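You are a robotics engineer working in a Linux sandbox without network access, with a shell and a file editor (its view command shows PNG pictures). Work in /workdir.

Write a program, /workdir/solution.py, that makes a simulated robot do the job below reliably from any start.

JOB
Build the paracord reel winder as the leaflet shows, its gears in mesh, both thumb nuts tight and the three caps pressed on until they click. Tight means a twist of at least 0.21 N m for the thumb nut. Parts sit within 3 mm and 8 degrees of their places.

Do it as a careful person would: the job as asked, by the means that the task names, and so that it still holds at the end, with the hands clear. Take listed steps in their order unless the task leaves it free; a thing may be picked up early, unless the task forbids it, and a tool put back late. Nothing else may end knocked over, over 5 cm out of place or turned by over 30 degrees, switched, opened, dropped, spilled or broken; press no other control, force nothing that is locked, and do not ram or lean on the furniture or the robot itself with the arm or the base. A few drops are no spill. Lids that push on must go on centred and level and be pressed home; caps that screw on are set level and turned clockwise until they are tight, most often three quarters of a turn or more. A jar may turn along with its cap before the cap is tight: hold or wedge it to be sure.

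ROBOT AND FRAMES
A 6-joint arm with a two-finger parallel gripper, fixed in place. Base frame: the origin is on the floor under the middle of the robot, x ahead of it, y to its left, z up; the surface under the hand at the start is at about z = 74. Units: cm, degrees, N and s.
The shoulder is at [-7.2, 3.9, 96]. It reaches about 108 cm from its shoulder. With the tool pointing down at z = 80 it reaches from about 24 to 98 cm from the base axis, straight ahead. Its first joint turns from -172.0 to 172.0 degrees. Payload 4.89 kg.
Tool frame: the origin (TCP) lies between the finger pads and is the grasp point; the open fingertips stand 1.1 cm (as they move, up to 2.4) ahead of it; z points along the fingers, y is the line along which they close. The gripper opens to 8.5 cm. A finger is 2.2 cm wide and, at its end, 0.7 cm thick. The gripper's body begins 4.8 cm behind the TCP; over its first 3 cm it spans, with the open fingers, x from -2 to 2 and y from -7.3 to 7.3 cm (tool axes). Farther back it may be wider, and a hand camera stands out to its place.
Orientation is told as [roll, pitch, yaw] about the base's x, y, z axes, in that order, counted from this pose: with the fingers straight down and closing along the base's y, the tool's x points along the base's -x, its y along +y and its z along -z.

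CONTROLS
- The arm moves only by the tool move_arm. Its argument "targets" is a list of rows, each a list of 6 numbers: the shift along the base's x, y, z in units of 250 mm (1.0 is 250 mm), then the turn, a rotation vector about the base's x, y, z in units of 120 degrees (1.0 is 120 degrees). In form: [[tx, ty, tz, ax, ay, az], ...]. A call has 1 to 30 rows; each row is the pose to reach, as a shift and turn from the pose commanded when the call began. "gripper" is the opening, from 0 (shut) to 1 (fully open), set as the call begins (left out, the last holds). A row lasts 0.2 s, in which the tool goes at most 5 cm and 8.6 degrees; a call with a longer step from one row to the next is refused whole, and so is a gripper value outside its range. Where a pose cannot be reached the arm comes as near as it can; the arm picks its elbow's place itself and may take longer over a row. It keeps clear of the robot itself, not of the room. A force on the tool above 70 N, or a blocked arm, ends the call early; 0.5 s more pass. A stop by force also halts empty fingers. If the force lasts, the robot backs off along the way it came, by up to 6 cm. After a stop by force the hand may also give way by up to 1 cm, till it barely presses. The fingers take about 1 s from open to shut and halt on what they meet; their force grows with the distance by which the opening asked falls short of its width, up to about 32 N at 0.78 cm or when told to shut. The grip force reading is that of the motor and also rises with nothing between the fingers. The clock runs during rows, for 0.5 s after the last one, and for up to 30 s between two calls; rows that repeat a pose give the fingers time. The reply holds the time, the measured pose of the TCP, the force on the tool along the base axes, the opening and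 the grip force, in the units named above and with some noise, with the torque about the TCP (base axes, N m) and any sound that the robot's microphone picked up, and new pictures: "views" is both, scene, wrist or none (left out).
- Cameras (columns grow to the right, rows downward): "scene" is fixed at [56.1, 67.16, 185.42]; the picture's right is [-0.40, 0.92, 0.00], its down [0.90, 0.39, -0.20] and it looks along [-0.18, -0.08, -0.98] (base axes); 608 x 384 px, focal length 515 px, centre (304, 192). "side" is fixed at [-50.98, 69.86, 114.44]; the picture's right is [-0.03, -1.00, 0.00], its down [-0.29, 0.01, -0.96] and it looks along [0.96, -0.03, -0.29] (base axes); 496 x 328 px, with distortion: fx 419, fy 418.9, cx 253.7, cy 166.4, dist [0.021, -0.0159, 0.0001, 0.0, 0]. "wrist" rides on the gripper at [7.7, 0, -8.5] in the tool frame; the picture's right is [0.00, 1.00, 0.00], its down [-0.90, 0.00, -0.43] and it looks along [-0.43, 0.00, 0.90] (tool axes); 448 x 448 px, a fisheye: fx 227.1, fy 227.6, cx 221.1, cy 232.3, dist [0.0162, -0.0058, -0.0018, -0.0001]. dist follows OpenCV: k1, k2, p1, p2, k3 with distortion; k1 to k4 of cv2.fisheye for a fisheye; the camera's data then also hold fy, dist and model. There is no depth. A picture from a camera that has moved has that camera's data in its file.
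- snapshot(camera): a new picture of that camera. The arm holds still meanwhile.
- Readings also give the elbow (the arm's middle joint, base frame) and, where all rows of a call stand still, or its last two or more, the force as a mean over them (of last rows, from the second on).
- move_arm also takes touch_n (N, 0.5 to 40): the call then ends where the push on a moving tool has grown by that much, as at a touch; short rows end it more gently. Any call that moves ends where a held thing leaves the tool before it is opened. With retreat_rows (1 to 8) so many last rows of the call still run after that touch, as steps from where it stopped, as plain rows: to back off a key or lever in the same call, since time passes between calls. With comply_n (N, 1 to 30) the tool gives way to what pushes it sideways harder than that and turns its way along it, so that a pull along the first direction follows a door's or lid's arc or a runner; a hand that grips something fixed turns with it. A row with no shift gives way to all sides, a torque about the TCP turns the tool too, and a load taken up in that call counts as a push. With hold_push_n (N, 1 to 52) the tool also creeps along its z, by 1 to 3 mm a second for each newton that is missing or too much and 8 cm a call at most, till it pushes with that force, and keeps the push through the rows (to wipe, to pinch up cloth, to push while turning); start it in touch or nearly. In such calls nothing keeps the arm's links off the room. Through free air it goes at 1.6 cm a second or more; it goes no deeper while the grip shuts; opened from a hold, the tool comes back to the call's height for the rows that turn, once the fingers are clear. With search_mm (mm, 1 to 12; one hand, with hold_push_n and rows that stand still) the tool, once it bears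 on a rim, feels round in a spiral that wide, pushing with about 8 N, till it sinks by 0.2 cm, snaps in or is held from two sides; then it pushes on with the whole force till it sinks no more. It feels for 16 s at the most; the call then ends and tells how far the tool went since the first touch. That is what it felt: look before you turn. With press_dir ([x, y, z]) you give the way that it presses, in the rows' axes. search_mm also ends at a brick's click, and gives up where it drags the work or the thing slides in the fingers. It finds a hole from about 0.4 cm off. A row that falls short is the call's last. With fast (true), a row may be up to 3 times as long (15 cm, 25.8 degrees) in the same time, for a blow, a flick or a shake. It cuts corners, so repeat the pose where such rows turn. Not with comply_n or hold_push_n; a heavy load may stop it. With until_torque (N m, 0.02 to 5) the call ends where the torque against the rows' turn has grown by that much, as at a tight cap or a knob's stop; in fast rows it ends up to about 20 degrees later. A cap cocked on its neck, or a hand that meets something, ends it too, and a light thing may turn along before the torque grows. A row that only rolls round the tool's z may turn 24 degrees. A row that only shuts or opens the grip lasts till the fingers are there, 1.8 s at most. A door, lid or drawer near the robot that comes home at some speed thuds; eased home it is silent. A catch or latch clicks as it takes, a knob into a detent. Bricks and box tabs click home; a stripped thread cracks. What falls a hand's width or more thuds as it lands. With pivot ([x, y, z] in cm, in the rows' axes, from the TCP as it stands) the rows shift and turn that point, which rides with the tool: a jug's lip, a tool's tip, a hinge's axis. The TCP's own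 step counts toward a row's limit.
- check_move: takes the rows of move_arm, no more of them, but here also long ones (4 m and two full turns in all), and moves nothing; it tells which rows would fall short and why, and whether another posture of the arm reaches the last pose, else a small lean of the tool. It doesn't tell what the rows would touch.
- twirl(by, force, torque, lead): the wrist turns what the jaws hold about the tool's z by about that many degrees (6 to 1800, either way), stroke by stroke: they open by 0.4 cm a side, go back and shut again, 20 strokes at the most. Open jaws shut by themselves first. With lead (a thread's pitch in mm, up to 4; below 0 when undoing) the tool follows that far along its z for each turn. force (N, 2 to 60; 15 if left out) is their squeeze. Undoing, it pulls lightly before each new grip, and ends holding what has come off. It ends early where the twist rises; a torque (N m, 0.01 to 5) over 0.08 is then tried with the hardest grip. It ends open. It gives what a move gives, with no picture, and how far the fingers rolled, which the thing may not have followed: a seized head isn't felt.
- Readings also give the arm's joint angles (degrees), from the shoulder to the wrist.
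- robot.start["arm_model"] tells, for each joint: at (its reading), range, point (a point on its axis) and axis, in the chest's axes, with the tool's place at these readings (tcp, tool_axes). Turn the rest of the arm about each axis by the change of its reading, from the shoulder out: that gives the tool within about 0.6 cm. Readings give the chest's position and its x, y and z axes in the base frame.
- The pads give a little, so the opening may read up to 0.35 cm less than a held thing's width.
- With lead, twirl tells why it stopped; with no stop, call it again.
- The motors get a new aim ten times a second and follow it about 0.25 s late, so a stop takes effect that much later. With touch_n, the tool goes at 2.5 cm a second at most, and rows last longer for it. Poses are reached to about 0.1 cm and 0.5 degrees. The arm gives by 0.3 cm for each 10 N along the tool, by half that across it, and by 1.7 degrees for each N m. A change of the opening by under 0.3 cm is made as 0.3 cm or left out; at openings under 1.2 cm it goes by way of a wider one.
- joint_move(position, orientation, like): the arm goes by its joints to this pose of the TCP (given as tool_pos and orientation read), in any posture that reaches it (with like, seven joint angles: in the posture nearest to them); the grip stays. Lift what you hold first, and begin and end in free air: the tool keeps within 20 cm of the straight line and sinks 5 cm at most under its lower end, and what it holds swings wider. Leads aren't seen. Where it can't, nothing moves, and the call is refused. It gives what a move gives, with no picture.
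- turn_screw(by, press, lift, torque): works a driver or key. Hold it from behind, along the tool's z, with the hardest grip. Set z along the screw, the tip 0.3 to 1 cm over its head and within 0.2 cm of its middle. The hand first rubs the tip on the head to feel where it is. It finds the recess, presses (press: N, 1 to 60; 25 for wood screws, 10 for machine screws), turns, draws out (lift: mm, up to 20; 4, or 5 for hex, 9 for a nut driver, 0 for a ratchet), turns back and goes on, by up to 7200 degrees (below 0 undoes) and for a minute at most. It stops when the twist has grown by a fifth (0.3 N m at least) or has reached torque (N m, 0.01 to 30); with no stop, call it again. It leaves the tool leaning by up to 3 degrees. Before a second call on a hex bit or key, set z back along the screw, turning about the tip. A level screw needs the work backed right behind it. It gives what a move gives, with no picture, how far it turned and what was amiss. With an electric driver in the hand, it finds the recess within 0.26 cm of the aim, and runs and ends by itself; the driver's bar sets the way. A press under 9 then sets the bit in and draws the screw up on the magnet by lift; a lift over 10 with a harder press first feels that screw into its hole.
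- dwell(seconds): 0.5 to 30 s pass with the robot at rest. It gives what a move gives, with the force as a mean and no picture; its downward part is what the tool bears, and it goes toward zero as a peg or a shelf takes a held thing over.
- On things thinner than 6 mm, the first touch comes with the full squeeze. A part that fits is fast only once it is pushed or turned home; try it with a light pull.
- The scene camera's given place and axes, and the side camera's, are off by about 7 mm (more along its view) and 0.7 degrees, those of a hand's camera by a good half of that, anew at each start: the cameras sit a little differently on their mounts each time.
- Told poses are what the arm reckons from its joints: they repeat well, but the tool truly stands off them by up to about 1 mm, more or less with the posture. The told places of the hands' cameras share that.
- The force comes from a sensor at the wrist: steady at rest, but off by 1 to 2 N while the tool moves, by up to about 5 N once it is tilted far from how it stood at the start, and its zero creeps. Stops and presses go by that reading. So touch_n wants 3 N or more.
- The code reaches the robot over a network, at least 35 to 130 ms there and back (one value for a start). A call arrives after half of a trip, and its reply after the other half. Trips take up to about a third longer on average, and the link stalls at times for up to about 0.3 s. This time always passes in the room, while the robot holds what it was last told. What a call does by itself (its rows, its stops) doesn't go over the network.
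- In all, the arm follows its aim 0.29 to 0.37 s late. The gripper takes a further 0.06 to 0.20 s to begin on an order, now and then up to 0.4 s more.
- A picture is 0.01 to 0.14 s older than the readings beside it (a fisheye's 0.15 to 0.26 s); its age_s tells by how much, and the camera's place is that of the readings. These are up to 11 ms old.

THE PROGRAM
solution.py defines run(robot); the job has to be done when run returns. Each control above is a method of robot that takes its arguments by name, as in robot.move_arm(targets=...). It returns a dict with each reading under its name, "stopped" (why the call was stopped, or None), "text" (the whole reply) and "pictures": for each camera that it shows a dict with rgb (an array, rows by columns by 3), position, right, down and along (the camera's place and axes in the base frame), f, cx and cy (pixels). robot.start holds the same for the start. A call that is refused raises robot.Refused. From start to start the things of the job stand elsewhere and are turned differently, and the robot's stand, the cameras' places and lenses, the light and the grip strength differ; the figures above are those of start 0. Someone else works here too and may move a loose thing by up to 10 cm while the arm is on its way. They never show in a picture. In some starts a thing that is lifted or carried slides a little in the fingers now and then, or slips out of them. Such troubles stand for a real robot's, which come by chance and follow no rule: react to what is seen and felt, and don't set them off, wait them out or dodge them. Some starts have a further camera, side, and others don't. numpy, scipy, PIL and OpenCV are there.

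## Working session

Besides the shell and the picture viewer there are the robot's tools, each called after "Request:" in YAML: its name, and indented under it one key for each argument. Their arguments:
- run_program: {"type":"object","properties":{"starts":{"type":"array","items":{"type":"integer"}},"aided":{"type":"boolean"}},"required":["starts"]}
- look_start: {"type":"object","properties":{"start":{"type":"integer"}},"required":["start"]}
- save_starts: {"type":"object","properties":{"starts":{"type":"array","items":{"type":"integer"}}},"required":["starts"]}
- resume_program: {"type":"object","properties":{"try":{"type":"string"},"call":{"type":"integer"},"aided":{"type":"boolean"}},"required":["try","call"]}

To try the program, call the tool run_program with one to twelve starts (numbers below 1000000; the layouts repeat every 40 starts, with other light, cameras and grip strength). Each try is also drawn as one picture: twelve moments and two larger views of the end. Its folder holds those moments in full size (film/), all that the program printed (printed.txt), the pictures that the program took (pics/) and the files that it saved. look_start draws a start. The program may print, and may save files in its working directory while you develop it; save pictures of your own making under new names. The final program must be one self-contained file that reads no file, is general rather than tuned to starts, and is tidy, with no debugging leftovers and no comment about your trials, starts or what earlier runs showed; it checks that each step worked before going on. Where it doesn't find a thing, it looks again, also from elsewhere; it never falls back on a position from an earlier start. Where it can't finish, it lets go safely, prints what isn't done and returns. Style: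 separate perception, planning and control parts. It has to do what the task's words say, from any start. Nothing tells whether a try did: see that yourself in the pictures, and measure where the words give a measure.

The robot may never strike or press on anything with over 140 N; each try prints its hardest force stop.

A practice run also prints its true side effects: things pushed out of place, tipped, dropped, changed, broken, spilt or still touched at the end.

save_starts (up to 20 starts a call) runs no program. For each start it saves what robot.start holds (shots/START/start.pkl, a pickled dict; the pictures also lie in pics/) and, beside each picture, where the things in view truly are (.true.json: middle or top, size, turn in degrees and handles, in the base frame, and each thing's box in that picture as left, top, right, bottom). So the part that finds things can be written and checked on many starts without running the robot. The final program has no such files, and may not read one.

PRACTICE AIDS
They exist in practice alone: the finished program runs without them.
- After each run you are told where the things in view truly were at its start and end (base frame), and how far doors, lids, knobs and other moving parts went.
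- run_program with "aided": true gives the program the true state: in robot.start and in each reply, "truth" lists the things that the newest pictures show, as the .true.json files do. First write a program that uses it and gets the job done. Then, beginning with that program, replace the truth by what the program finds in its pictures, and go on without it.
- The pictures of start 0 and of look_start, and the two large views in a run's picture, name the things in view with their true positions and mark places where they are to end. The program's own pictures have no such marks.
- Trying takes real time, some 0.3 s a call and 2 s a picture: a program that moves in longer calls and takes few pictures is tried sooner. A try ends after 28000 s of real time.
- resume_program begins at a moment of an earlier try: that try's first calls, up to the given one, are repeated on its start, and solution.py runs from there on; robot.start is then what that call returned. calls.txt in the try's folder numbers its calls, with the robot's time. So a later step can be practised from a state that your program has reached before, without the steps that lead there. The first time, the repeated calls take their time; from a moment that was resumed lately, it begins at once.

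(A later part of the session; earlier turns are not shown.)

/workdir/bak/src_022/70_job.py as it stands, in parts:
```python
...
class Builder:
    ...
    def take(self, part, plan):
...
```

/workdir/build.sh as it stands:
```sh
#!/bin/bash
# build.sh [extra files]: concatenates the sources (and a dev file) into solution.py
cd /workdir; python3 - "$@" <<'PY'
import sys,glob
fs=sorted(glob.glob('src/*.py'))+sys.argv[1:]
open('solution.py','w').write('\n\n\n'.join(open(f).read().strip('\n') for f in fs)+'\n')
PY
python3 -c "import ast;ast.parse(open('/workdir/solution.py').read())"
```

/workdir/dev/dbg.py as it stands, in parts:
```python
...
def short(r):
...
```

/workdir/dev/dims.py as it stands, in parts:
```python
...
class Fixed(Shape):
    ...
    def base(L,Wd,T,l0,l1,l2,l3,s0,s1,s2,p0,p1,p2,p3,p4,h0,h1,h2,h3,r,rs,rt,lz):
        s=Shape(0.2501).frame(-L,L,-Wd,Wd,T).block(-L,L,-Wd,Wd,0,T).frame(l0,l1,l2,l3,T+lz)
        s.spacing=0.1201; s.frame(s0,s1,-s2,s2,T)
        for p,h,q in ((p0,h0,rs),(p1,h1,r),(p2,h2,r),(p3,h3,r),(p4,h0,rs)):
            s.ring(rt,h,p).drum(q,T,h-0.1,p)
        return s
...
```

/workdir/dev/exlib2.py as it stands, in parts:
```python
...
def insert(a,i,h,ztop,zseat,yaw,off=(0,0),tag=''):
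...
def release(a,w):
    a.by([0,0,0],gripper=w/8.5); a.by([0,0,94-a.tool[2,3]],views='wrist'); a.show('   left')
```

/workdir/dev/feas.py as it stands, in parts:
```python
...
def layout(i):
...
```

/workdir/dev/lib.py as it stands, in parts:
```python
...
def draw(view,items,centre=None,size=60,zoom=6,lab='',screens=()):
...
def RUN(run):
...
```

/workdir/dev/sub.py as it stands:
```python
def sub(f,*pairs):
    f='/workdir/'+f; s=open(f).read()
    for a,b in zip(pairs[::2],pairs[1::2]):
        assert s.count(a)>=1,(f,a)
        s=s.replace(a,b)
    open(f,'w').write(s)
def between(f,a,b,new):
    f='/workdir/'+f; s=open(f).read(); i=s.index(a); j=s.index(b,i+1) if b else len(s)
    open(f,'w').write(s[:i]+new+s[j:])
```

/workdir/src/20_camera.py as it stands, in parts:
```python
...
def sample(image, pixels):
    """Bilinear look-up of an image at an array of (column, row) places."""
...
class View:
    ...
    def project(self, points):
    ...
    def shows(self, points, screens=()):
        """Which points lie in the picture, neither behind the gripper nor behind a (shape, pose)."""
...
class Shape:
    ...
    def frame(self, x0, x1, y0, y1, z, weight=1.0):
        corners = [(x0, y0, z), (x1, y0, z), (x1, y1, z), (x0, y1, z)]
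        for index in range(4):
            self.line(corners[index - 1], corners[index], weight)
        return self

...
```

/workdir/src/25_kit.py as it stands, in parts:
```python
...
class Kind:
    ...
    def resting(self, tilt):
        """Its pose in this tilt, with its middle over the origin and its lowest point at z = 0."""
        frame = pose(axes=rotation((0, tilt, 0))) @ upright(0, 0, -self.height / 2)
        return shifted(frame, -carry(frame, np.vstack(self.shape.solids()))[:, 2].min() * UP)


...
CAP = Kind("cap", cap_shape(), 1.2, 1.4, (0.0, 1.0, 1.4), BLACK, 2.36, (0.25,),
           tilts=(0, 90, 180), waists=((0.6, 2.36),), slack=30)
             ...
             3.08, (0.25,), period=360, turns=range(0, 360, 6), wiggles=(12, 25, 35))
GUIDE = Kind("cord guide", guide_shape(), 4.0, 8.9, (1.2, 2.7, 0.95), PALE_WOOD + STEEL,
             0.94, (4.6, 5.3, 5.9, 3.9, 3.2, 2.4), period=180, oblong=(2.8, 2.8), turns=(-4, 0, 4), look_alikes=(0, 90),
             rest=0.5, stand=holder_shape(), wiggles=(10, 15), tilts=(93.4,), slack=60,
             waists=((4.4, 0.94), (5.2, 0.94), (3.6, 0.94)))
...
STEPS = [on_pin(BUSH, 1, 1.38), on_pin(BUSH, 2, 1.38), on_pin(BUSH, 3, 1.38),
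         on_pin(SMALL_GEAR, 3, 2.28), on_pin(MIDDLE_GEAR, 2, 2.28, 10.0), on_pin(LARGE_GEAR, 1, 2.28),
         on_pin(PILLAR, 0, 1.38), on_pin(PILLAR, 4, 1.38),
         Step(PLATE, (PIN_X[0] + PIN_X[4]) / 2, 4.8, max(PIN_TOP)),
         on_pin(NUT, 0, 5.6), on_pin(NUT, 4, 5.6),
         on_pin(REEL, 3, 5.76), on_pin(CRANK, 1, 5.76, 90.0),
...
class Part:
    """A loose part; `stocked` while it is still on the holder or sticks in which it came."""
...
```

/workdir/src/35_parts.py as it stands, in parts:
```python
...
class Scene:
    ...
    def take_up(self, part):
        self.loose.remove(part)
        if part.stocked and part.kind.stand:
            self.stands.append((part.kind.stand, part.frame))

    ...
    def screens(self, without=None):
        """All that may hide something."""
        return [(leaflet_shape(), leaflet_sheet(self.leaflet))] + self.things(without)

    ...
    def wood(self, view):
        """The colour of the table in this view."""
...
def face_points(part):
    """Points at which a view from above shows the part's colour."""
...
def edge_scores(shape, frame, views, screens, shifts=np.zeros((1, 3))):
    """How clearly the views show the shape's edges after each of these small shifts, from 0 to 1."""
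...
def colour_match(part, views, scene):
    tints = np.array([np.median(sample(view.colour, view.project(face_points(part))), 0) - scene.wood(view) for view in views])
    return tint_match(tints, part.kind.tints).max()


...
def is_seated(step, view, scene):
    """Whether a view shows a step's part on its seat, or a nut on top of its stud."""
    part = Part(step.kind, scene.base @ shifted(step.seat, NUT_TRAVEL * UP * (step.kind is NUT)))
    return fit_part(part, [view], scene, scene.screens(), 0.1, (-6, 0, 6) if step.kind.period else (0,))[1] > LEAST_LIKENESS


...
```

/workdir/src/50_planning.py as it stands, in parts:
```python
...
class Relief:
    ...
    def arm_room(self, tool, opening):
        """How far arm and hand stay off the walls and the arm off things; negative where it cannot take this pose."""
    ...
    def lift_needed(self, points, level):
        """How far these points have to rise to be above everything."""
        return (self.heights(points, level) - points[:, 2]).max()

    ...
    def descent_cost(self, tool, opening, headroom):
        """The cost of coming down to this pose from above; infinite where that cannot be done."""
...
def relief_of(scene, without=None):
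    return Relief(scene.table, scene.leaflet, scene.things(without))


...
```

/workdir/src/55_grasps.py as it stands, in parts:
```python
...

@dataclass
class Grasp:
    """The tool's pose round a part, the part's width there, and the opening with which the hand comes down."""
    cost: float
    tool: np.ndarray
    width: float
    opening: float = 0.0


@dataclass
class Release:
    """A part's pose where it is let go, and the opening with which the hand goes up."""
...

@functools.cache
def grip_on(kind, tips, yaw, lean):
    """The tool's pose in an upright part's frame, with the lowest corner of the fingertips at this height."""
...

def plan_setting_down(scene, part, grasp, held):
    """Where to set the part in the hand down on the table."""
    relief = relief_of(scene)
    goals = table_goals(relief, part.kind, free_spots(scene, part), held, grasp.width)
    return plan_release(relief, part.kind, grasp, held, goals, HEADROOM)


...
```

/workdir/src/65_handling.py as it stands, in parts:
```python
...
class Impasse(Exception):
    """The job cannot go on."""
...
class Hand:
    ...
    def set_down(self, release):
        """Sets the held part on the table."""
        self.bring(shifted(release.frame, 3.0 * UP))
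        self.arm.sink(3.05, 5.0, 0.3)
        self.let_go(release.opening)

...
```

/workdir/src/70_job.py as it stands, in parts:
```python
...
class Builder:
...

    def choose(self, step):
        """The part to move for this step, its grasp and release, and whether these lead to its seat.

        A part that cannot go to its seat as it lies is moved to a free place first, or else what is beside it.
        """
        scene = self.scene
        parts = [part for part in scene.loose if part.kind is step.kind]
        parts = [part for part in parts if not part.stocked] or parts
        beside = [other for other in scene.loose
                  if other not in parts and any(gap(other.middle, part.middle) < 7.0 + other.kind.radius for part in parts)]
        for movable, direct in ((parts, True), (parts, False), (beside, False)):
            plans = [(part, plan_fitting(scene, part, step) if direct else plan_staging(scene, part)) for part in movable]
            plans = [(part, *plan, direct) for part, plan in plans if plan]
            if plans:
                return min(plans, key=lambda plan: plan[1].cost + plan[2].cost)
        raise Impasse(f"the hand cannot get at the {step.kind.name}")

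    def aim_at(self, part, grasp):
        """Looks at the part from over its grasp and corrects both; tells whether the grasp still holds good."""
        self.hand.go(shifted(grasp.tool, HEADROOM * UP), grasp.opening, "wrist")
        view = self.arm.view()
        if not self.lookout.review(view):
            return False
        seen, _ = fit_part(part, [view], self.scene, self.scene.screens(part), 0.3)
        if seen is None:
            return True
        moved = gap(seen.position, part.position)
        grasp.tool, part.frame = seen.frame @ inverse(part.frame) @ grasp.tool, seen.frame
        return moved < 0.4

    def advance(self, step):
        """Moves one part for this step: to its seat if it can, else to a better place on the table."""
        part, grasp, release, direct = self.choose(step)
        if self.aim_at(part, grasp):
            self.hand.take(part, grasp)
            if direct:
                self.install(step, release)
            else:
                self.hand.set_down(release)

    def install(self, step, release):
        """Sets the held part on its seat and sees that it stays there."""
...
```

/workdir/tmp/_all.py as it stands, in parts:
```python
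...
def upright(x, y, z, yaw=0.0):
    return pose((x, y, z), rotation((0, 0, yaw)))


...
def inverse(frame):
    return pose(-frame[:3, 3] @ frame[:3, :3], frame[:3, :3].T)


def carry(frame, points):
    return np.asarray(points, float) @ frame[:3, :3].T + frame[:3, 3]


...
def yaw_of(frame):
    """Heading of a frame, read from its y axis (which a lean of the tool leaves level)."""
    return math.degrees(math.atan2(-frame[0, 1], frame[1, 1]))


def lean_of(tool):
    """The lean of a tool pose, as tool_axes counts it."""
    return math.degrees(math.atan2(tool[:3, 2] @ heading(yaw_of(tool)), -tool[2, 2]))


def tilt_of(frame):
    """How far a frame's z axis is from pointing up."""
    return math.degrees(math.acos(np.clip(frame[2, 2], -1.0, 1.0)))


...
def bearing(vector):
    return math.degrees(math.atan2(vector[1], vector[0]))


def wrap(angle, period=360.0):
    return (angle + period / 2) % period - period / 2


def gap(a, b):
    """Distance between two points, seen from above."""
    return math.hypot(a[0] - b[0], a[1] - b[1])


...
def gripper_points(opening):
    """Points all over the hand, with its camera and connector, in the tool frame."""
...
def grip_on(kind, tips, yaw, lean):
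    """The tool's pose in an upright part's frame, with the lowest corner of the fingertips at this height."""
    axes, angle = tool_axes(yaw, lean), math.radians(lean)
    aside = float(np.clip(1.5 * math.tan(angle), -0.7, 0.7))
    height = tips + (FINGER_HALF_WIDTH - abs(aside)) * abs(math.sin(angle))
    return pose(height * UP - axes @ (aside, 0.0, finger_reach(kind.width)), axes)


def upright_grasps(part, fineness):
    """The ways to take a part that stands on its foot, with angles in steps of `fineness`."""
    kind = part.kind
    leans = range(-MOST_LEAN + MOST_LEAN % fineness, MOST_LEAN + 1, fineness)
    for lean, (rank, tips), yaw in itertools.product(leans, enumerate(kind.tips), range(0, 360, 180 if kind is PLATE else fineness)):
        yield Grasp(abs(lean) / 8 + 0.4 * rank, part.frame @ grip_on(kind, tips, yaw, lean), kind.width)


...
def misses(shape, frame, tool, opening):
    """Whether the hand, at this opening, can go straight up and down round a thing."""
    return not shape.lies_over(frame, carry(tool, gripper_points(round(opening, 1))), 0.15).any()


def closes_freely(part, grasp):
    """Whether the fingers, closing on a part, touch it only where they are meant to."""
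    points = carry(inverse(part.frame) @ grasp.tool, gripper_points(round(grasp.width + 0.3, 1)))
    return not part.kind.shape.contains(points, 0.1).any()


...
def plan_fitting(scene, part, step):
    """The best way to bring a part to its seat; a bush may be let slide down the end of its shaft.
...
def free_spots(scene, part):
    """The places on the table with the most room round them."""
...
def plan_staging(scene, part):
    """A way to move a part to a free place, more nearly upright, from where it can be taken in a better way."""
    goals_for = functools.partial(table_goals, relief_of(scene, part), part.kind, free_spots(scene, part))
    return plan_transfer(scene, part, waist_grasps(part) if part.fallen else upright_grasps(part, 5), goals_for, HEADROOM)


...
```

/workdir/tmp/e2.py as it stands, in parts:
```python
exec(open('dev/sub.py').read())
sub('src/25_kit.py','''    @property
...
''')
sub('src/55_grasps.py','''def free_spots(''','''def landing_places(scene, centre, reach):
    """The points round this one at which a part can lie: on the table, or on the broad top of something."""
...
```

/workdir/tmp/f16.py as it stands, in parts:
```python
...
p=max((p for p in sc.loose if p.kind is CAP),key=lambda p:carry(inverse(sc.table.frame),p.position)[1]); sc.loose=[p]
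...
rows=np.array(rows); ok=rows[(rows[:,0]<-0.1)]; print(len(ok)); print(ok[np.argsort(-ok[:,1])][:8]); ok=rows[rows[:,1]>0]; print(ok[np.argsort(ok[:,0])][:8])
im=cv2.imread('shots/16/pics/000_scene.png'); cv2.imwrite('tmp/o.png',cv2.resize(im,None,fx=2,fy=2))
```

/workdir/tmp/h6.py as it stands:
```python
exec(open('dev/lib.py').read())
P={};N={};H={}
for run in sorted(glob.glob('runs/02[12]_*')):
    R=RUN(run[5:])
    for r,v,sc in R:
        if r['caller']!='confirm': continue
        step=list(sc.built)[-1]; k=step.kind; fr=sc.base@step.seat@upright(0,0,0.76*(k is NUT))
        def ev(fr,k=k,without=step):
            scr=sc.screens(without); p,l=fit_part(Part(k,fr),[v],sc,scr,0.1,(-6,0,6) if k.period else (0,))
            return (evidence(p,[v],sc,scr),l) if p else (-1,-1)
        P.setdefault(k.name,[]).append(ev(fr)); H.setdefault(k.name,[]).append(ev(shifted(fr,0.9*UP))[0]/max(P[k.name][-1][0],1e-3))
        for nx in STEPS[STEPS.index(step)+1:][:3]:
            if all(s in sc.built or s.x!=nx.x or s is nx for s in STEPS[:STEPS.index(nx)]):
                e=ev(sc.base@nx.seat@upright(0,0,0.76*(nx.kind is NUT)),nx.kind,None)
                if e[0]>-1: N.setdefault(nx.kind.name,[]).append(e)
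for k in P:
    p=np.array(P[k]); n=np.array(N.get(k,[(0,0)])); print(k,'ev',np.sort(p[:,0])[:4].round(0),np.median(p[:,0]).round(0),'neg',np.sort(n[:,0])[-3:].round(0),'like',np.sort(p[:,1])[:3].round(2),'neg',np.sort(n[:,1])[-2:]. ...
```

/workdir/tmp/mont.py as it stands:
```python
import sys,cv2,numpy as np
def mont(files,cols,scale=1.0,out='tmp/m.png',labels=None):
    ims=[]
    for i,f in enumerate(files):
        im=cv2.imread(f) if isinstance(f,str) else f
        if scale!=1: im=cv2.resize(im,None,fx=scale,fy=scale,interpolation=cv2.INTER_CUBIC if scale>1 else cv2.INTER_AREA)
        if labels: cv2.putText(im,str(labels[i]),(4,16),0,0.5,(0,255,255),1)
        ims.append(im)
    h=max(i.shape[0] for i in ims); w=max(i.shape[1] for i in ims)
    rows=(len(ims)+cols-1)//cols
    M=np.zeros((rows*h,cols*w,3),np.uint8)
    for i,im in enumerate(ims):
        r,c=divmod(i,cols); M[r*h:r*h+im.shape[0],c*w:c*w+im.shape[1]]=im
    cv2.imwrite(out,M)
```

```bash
    if isinstance(r,Grasp): return 'G[c%.1f lean%.0f yaw%.0f o%.1f]'%(r.cost,lean_of(r.tool),yaw_of(r.tool),r.opening)
    if isinstance(r,Release): return 'R[c%.1f %s]'%(r.cost,short(r.frame))
    if isinstance(r,(View,Scene,Shape)): return '_'
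    return str(r)
def spy(owner,name,args=True):
    f=owner[name] if isinstance(owner,dict) else getattr(owner,name)
    def g(*a,**k):
        shown=a if isinstance(owner,dict) else a[1:]; t=time.time()
        try: r=f(*a,**k)
        except (Trouble,Impasse) as e:
            if not hasattr(e,'seen'): e.seen=1; log('  !',name,e,'#%d'%STATE['n']); EVENTS.append('%s#%d'%(str(e)[:40],STATE['n']))
            raise
        b=STATE['b']; A=b.arm; extra=''
        if not isinstance(owner,dict):
            extra='t%.0f #%d F%.1f w%.2f %s'%(A.reply['time_s'],STATE.get('n',0),A.push,A.opening,'S' if A.stopped else '')
            if b.hand.part: extra+=' foot%s'%carry(inverse(b.scene.base),b.hand.frame[:3,3])
        if name in('search','set_down','rub_round','press_cap','relocate_base','feel_round'): EVENTS.append(name+(':'+r.kind.name+'%.0f'%tilt_of(r.frame) if name=='search' else ''))
        log('  ',name,short(shown) if args else '','->',short(r),extra,'(%.0fs)'%(time.time()-t) if time.time()-t>20 else ''); return r
    if isinstance(owner,dict): owner[name]=g
    else: setattr(owner,name,g)
for n in ('sink','give_way','feel_round','wiggle','rub_round'): spy(Arm,n)
for c in (Builder,Hand,Lookout):
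    for n in [n for n,f in vars(c).items() if callable(f) and n[0]!='_' and n not in('go','bring','look_at','look_over','look_round','look_along_base','review','check_hold','secure','install','let_go','press','regain','advance')]: spy(c,n,n in('complete','search'))
for n in ('fit_held','refit_base','find_fallen','find_on_pin','is_seated','fit_mount','fit_base'): spy(globals(),n,False)
_init=Builder.__init__
def init(s,r): STATE['b']=s; _init(s,r)
Builder.__init__=init
_view=Arm.view
def view(s):
    v=_view(s); b=STATE['b']; sc=b.scene; h=b.hand
    REC.append(dict(pic=dict(s.reply['pictures']['wrist']),tool=s.tool,opening=s.opening,mount=s.mount,truth=s.reply.get('truth'),caller=traceback.extract_stack()[-2].name,n=STATE.get('n',0),
        held=h.held,part=h.part and h.part.kind.name,table=(sc.table.frame,sc.table.half),leaflet=sc.leaflet,base=sc.base,loose=[(p.kind.name,p.frame) for p in sc.loose],built=[(STEPS.index(k),f) for k,f in sc.built.items()],rests=[(s.drums,s.blocks,f) for s,f in sc.stands]))
    if h.part and s.reply.get('truth'):
        k=h.part.kind; fr=s.tool@h.held; c=carry(fr,(-1.53*(k is CRANK),0,k.height/2))
        T=[t for t in s.reply['truth'] if k.name in t['name']]
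        if T:
            t=min(T,key=lambda t:np.linalg.norm(t['centre']-c)); log('    truth-held',(t['centre']-c)@tool_axes(yaw_of(s.tool)),'%.0f'%wrap(t['yaw']-yaw_of(fr),k.period or 1),t.get('size'),t.get('tilt',''))
    return v
Arm.view=view
class Count:
    def __init__(s,r): s.r=r; s.start=r.start; s.Refused=r.Refused
    def __getattr__(s,n):
        def f(**k):
            STATE['n']=STATE.get('n',0)+1; r=getattr(s.r,n)(**k)
            if r.get('heard'): log('   heard',r['heard'],'#%d'%STATE['n'])
            if r.get('stopped') and 'as much as was asked' not in r['stopped']: log('   STOP',r['stopped'][:110],'#%d'%STATE['n'],r.get('wrist_torque'))
            if r.get('grip_force',0)>15 and 'gf' not in STATE and STATE['b'].hand.part: STATE['gf']=r['grip_force']
            if r.get('stops so far')!=STATE.get('stops') and 'tool_pos' in r: STATE['stops']=r.get('stops so far'); log('   STOPS',STATE['stops'],r.get('hardest press of base, trunk or arm so far'))
            return r
        return f
_run=run
def run(robot):
    t0=time.time()
    try: _run(Count(robot))
    except Exception: log(traceback.format_exc()); print(traceback.format_exc().splitlines()[-1][:200])
    b=STATE['b']; print('grip',STATE.get('gf'),'done',len(b.done),'sim %.0f real %.0f calls %d'%(b.arm.reply['time_s'],time.time()-t0,STATE['n']),'; '.join(EVENTS)[:500])
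    pickle.dump(REC,open('rec.pkl','wb'))
E
cat > dev/lg.sh <<'E'
#!/bin/bash
# lg.sh RUN [from-pattern]: short log
f=$(ls -d /workdir/runs/$1*|head -1)/log.txt
grep -v "^   \(lower\|hover\|aim_at\|refit_base\|fit_held\|recognise\) \|^    \|is_seated  -> True" $f | cut -c1-${W:-170} | sed -n "/${2:-.}/,\$p"
E
./build.sh dev/dbg.py; cat tmp/t3.py; cat dev/feas.py; python3 -m pyflakes solution.py 2>&1 | head
```

```text
exec(open('/workdir/dev/lib.py').read())
import time
for run in sys.argv[1:]:
    W,sc,found=SURVEY(run); T=TRUTH(run); t0=time.time()
    sc.loose=find_parts([s.kind for s in STEPS],W[2:],sc,sc.table.frame[:3,3],np.linalg.norm(sc.table.half))
    miss=[(t.kind.name,t.position[:2].round(1)) for t in T if t.kind is not BASE and not any(p.kind is t.kind and gap(p.position,t.position)<0.4 for p in sc.loose)]
    false=[(p.kind.name,p.position[:2].round(1)) for p in sc.loose if p.kind is not NUT and not any(p.kind is t.kind and gap(p.position,t.position)<0.4 for t in T)]
    sco=[(fit_part(p,W[2:],sc,sc.screens(p),0.1)[1],p.kind.name) for p in sc.loose]
    print(run,len(sc.loose),'miss',miss,'false',false,'least %.2f %s'%min(sco),'%.0fs'%(time.time()-t0))
import sys,time; sys.path.insert(0,'/workdir/dev')
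from lib import *
from col import truth
def layout(i):
    T=truth(i); f=f'/workdir/tmp/lay{i}.pkl'
    b=[t for t in T if t['name']=='winder base'][0]; B=upright(*b['centre'][:2],74,b['yaw']); loose=[true_part(t) for t in T if t['name']!='winder base']
    if not os.path.exists(f):
        sv=V(f'/workdir/shots/{i}/pics/000_scene.png'); all_=Shape()
        for sh,fr in [(BASE.shape,B)]+[(p.kind.shape,p.frame) for p in loose]:
            e=edges_in_view(sh,fr,sv); all_._add(carry(fr,e[:,:3]),e[:,3:6]@fr[:3,:3].T,1.0)
        def place(v,view): view.remount(v); return np.eye(4)
        v,sup=align(all_,[sv],place,(1,1,1,1,1,1),reaches=(14,12,9,7,5,4,3,2,1.5)); sv.remount(v)
        table=find_table([sv],sv.on_level(sv.centre,74))
        L=refine_leaflet(find_leaflet([sv],table),[sv]); print(i,round(sup,2),table.half,carry(inverse(table.frame),L[:3,3])[:2])
        pickle.dump((table.frame,L),open(f,'wb'))
    fr,L=pickle.load(open(f,'rb'))
    sc=Scene(Table(fr,np.array([45.8,28.75]))); sc.leaflet=L; sc.base=B; sc.loose=loose
    return sc
if __name__=='__main__':
  for i in map(int,sys.argv[1:]):
    sc=layout(i); out=[]; t0=time.time()
    if sc.leaflet is None: print(i,'no leaflet'); continue
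    for st in STEPS:
        if st.kind is NUT:
            g=plan_twirl(sc,st); out+=['tw:NONE']*(g is None); sc.built[st]=st.seat; continue
        c=[(plan_fitting(sc,p,st),p) for p in sc.loose if p.kind is st.kind]
        ok=[x for x in c if x[0]]
        if not ok:
            p=c[0][1] if c else None; g=plan_staging(sc,p) if c else None
            if g:
                p.frame=g[1].frame; t=plan_fitting(sc,p,st); out.append(st.kind.name+':staged %.0f/%.1f'%(lean_of(g[0].tool),g[0].cost)+('' if t else ' NONE'))
            else: out.append(st.kind.name+':NONE'+('' if c else '?'))
        else:
            (t,r),p=min(ok,key=lambda x:x[0][0].cost+x[0][1].cost)
            if t.cost+r.cost>6.5 or abs(lean_of(t.tool))>30: out.append('%s:%.0f/%.1f'%(st.kind.name,lean_of(t.tool),t.cost+r.cost))
        if p: sc.loose.remove(p)
        sc.built[st]=st.seat
    print(i,'%.0fs'%(time.time()-t0),' '.join(out),flush=True)
python3.13: No module named pyflakes
```

```bash
cd /workdir
export OMP_NUM_THREADS=1; (python3 tmp/t3.py 021_start1 021_start2 021_start3 021_start4 022_start5 022_start6 022_start7 022_start8 022_start9 022_start10 022_start11 > tmp/a.txt 2>&1 &) ; sleep 3; python3 dev/feas.py 16 5 7; python3 tmp/h6.py | grep -i "bush\|pillar\|guide"; sleep 45; cat tmp/a.txt
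```

```text
16 10s cap:NONE
5 11s cap:30/6.6 cord guide:40/8.9
7 10s cap:30/5.3
bush ev [10. 10. 10. 10.] 12.0 neg [1. 3. 3.] like [0.49 0.49 0.5 ] neg [0.19 0.2 ] high [1.46 1.61]
pillar ev [ 0. 14. 14. 15.] 18.0 neg [2. 3. 4.] like [0.47 0.49 0.49] neg [0.19 0.21] high [    0.99 16451.62]
cord guide ev [ 5. 12. 12.] 12.0 neg [-0.  0.  0.] like [0.24 0.25 0.25] neg [0.11 0.13] high [1.05 1.56]
```

```bash
cd /workdir && cat tmp/f16.py; cat > tmp/h7.py <<'E'
exec(open('dev/lib.py').read())
ims=[]
for run in sorted(glob.glob('runs/02[12]_*')):
    for r,v,sc in RUN(run[5:]):
        if r['caller']!='confirm': continue
        step=list(sc.built)[-1]; k=step.kind
        if k is GUIDE:
            scr=sc.screens(step); p=Part(k,sc.base@step.seat); print(run,v.shows(face_points(p),scr).mean(),edge_scores(p.shape,p.frame,[v],scr),colour_match(p,[v],sc),np.median(sample(v.colour,v.project(face_points(p))),0)-sc.wood(v))
            ims.append(draw(v,[],carry(p.frame,(0,0,5)),size=50,zoom=3))
cv2.imwrite('tmp/o.png',np.vstack([np.hstack(ims[:3]),np.hstack(ims[3:6])]))
E
OMP_NUM_THREADS=1 python3 tmp/h7.py; cat tmp/a.txt
```

```text
import sys; sys.path.insert(0,'/workdir/dev'); from feas import *
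sc=layout(16); print('table',sc.table.frame[:3,3],yaw_of(sc.table.frame),'leaflet in table',carry(inverse(sc.table.frame),sc.leaflet[:3,3]))
for p in sc.loose:
    if p.kind is CAP: print(p.position,'table',carry(inverse(sc.table.frame),p.position),'leaflet',carry(inverse(sc.leaflet),p.position),'r',gap(p.position,SHOULDER))
p=max((p for p in sc.loose if p.kind is CAP),key=lambda p:carry(inverse(sc.table.frame),p.position)[1]); sc.loose=[p]
R=relief_of(sc,p); rows=[]
for g in upright_grasps(p,5):
    pts=carry(g.tool,gripper_points(3.4)); rows.append((R.lift_needed(pts,0),R.arm_room(g.tool,3.4),R.arm_room(shifted(g.tool,7*UP),3.4),wrap(yaw_of(g.tool)-yaw_of(sc.table.frame)),lean_of(g.tool)))
rows=np.array(rows); ok=rows[(rows[:,0]<-0.1)]; print(len(ok)); print(ok[np.argsort(-ok[:,1])][:8]); ok=rows[rows[:,1]>0]; print(ok[np.argsort(ok[:,0])][:8])
im=cv2.imread('shots/16/pics/000_scene.png'); cv2.imwrite('tmp/o.png',cv2.resize(im,None,fx=2,fy=2))
runs/022_start11 1.0 [0.301] 0.30641133988714403 [-0.262 -0.397 -0.559]
runs/022_start5 1.0 [0.381] 0.386238968070106 [-0.183 -0.291 -0.223]
runs/022_start7 1.0 [0.503] 0.12200612613976339 [-0.174 -0.319 -0.573]Traceback (most recent call last):
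  File "/workdir/tmp/h7.py", line 10, in <module>
    cv2.imwrite('tmp/o.png',np.vstack([np.hstack(ims[:3]),np.hstack(ims[3:6])]))
                                                          ~~~~~~~~~^^^^^^^^^^
    return _nx.concatenate(arrs, 1, dtype=dtype, casting=casting)
           ~~~~~~~~~~~~~~~^^^^^^^^^^^^^^^^^^^^^^^^^^^^^^^^^^^^^^^
ValueError: need at least one array to concatenate
```

View /workdir/tmp/o.png

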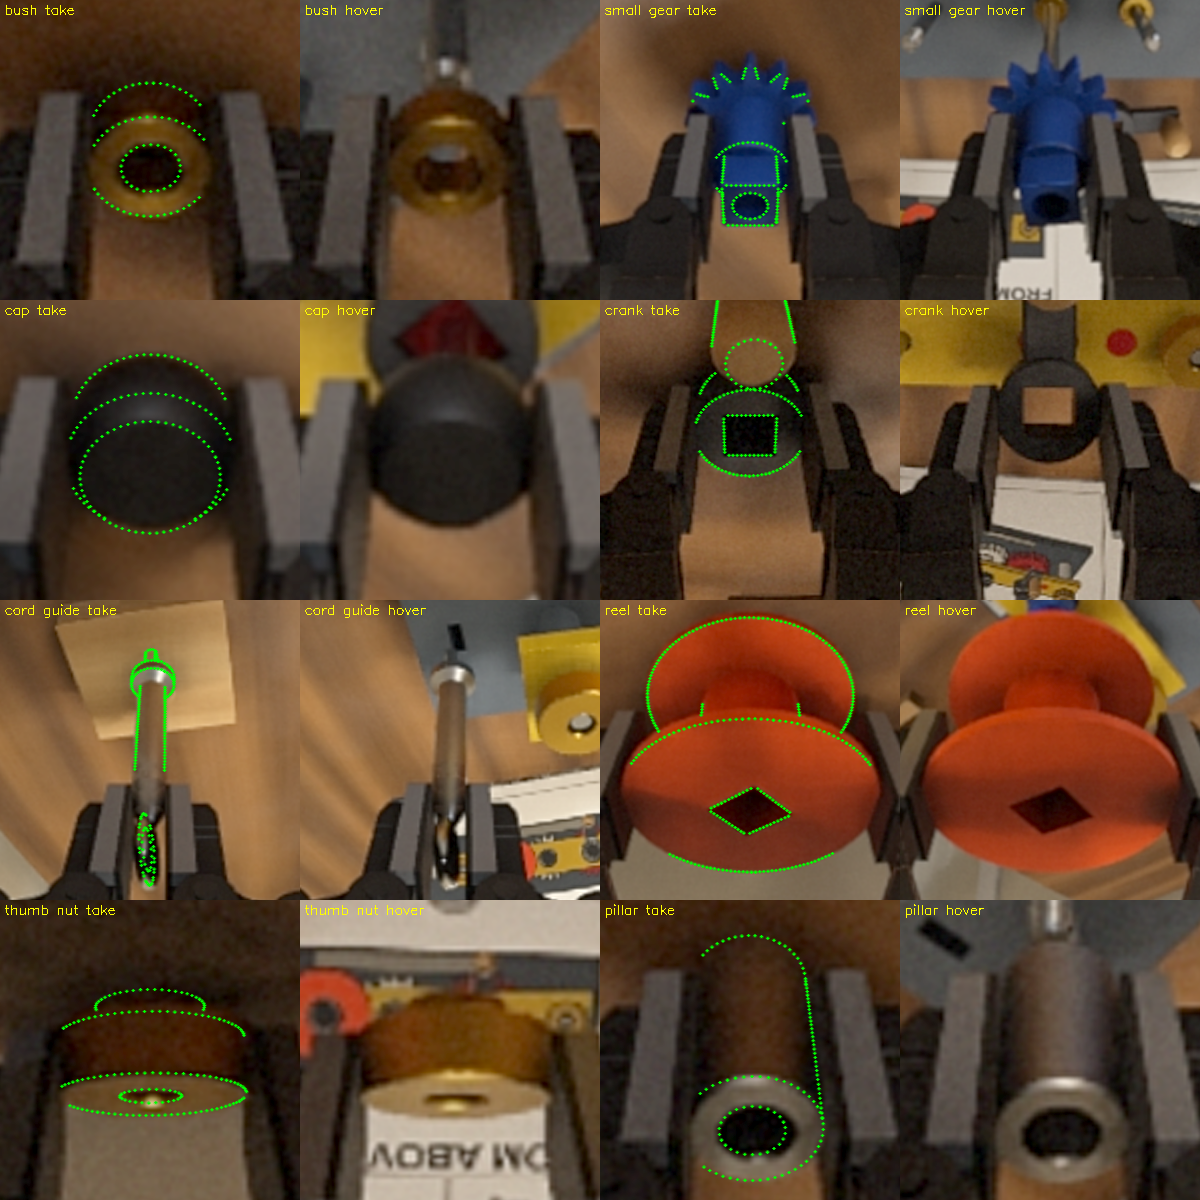

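```bash
cd /workdir && sed -i 's/PALE_WOOD + STEEL,/PALE_WOOD + STEEL + BLACK,/' src/25_kit.py && export OMP_NUM_THREADS=1; python3 tmp/f16.py; cat tmp/a.txt
```

```text
table [47.383 58.69  74.   ] -44.96401610325399 leaflet in table [1.481 7.973 0.   ]
[44.5 31.3 74. ] table [ 17.316 -21.417   0.   ] leaflet [ 15.954 -29.326   0.   ] r 49.61794030388605
[79.1 51.2 74. ] table [27.734 17.113  0.   ] leaflet [26.216  9.247  0.   ] r 89.2471288053571
[43.8 40.3 74. ] table [ 10.46  -15.544   0.   ] leaflet [  9.075 -23.481   0.   ] r 55.25332569176266
337
[[ -0.3     0.619   0.619 -75.036 -50.   ]
 [ -0.309   0.394   0.394 -70.036 -40.   ]
 [ -0.309   0.394   0.394 109.964  40.   ]
 [ -0.323   0.304   0.304 129.964  20.   ]
 [ -0.294   0.164   0.164 -75.036 -55.   ]
 [ -0.313  -0.029  -0.029 -65.036 -35.   ]
 [ -0.313  -0.029  -0.029 114.964  35.   ]
 [ -0.32   -0.062  -0.062 124.964  25.   ]]
[[ -0.323   0.304   0.304 129.964  20.   ]
 [ -0.309   0.394   0.394 -70.036 -40.   ]
 [ -0.309   0.394   0.394 109.964  40.   ]
 [ -0.3     0.619   0.619 -75.036 -50.   ]
 [ -0.294   0.164   0.164 -75.036 -55.   ]
 [  0.197   0.812   0.812 124.964  20.   ]
 [  0.789   0.619   0.619 104.964  50.   ]
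 [  0.957   0.608   0.608 -65.036 -30.   ]]
```

```bash
cd /workdir && cat > tmp/f16b.py <<'E'
import sys; sys.path.insert(0,'/workdir/dev'); from feas import *
sc=layout(16)
p=max((p for p in sc.loose if p.kind is CAP),key=lambda p:carry(inverse(sc.table.frame),p.position)[1]); sc.loose=[p]+[q for q in sc.loose if q.kind is GUIDE]
for st in STEPS[:-2]: sc.built[st]=st.seat
R=relief_of(sc,p)
for g in upright_grasps(p,5):
    c=R.descent_cost(g.tool,3.36,7.0)
    if c<math.inf: print(c,yaw_of(g.tool),lean_of(g.tool),misses(p.shape,p.frame,g.tool,3.36),closes_freely(p,g))
print(plan_fitting(sc,p,STEPS[-2]),plan_staging(sc,p),free_spots(sc,p))
print([(q.position,gap(q.position,p.position)) for q in sc.loose])
E
OMP_NUM_THREADS=1 python3 tmp/f16b.py; cat tmp/a.txt; ps aux | grep t3.py | head -2
```

```text
None None [array([39.932, 45.286, 74.   ]), array([32.858, 49.524, 74.   ]), array([47.007, 38.219, 74.   ]), array([25.782, 56.591, 74.   ])]
[(array([79.1, 51.2, 74. ]), 0.0), (array([77.3, 39. , 74.5]), 12.332072007574398)]
agent     5645  0.0  0.0   4320  2660 ?        S    10:36   0:00 grep t3.py
```

```bash
cd /workdir && cat >> tmp/f16b.py <<'E'
rows=[]
for lean in np.arange(-64,65,2.0):
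  for yaw in np.arange(0,360,2.0):
    t=p.frame@grip_on(CAP,0.25,yaw,lean); pts=carry(t,gripper_points(3.4)); l=R.lift_needed(pts,0)
    if l<-0.1: rows.append((R.arm_room(t,3.4),wrap(yaw_of(t)-yaw_of(sc.table.frame)),lean))
rows=np.array(rows); print(rows[np.argsort(-rows[:,0])][:10])
E
OMP_NUM_THREADS=1 python3 tmp/f16b.py; cat tmp/a.txt
```

```text
None None [array([39.932, 45.286, 74.   ]), array([32.858, 49.524, 74.   ]), array([47.007, 38.219, 74.   ]), array([25.782, 56.591, 74.   ])]
[(array([79.1, 51.2, 74. ]), 0.0), (array([77.3, 39. , 74.5]), 12.332072007574398)]
[[   0.397  110.964   38.   ]
 [   0.153  178.964   12.   ]
 [   0.139 -179.036   12.   ]
 [  -0.346  -59.036  -30.   ]
 [  -0.486  172.964   14.   ]
 [  -0.521  174.964   14.   ]
 [  -0.549  176.964   14.   ]
 [  -0.572  178.964   14.   ]
 [  -0.588 -179.036   14.   ]
 [  -0.598 -177.036   14.   ]]
021_start1 17 miss [] false [] least 0.40 small gear 19s
021_start2 17 miss [] false [] least 0.52 small gear 12s
021_start3 17 miss [] false [] least 0.56 small gear 16s
021_start4 17 miss [] false [] least 0.60 small gear 10s
022_start5 17 miss [] false [] least 0.54 large gear 10s
022_start6 17 miss [] false [] least 0.54 small gear 13s
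022_start7 17 miss [] false [] least 0.49 small gear 14s
022_start8 17 miss [] false [] least 0.43 large gear 16s
022_start9 17 miss [] false [] least 0.48 small gear 11s
022_start10 17 miss [] false [] least 0.52 large gear 10s
022_start11 17 miss [] false [] least 0.41 large gear 11s
```

```bash
cd /workdir && python3 - <<'E'
exec(open('dev/sub.py').read())
between('src/70_job.py','    def choose(self','    def aim_at','')
sub('src/70_job.py','''        part, grasp, release, direct = self.choose(step)
        if self.aim_at(part, grasp):
            self.hand.take(part, grasp)
            if direct:
                self.install(step, release)
            else:
                self.hand.set_down(release)
''','''        move = plan_move(self.scene, step)
        if move is None:
            raise Impasse(f"the hand cannot get at the {step.kind.name}")
        if self.aim_at(move.part, move.grasp):
            self.hand.take(move.part, move.grasp)
            if move.to_seat:
                self.install(step, move.release)
            else:
                self.hand.set_down(move.release)
''')
sub('src/55_grasps.py','''@functools.cache
def grip_on''','''@dataclass
class Move:
    """A loose part's way to its seat, or to another place on the table."""
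    part: Part
    grasp: Grasp
    release: Release
    to_seat: bool


@functools.cache
def grip_on''','''def plan_setting_down''','''def plan_move(scene, step):
    """The next move for a step: a part to its seat, else that part to a better place, else its neighbour out of the way."""
    parts = [part for part in scene.loose if part.kind is step.kind]
    parts = [part for part in parts if not part.stocked] or parts
    for to_seat in (True, False):
        plans = [(part, plan_fitting(scene, part, step) if to_seat else plan_staging(scene, part)) for part in parts]
        moves = [Move(part, *plan, to_seat) for part, plan in plans if plan]
        if moves:
            return min(moves, key=lambda move: move.grasp.cost + move.release.cost)
    for part in parts:
        cleared = copy.copy(scene)
        for other in sorted(scene.loose, key=lambda other: gap(other.middle, part.middle))[1:5]:
            cleared.loose = [kept for kept in cleared.loose if kept is not other]
            if plan_staging(cleared, part) and (plan := plan_staging(scene, other)):
                return Move(other, *plan, False)
    return None


def plan_setting_down''')
sub('dev/dbg.py',"'fit_mount','fit_base')","'fit_mount','fit_base','plan_move')","    if isinstance(r,Release)","    if isinstance(r,Move): return short((r.part,r.grasp,r.release,r.to_seat))\n    if isinstance(r,Release)")
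E
cat > tmp/f16c.py <<'E'
import sys; sys.path.insert(0,'/workdir/dev'); from feas import *
sc=layout(16)
p=max((p for p in sc.loose if p.kind is CAP),key=lambda p:carry(inverse(sc.table.frame),p.position)[1]); sc.loose=[p]+[q for q in sc.loose if q.kind is GUIDE]
for st in STEPS[:-2]: sc.built[st]=st.seat
for st in (STEPS[-2],)*2+(STEPS[-1],):
    t=time.time(); m=plan_move(sc,st); print(m.part.kind.name,m.to_seat,lean_of(m.grasp.tool),m.grasp.cost,m.release.cost,tilt_of(m.release.frame),m.release.frame[:3,3],time.time()-t)
    sc.take_up(m.part)
    if m.to_seat: sc.built[st]=st.seat
    else: sc.loose.append(Part(m.part.kind,upright(*m.release.frame[:2,3],74,bearing(m.release.frame[:3,2]))@m.part.kind.resting(m.part.kind.tilts[0])))
E
OMP_NUM_THREADS=1 python3 tmp/f16c.py; ./build.sh dev/dbg.py
```

```text
cord guide False 19.999999999999996 2.5 5.045000000000001 45.0 [36.785 45.286 74.429] 28.939294815063477
cap True -50.00000000000001 13.87191432660514 0.04833333333333333 8.537736462515939e-07 [50.344 56.85  84.01 ] 0.15781283378601074
cord guide False 0.0 1.2000000000000002 0.9988306348454816 98.4 [42.133 49.098 75.498] 1.442751169204712
```

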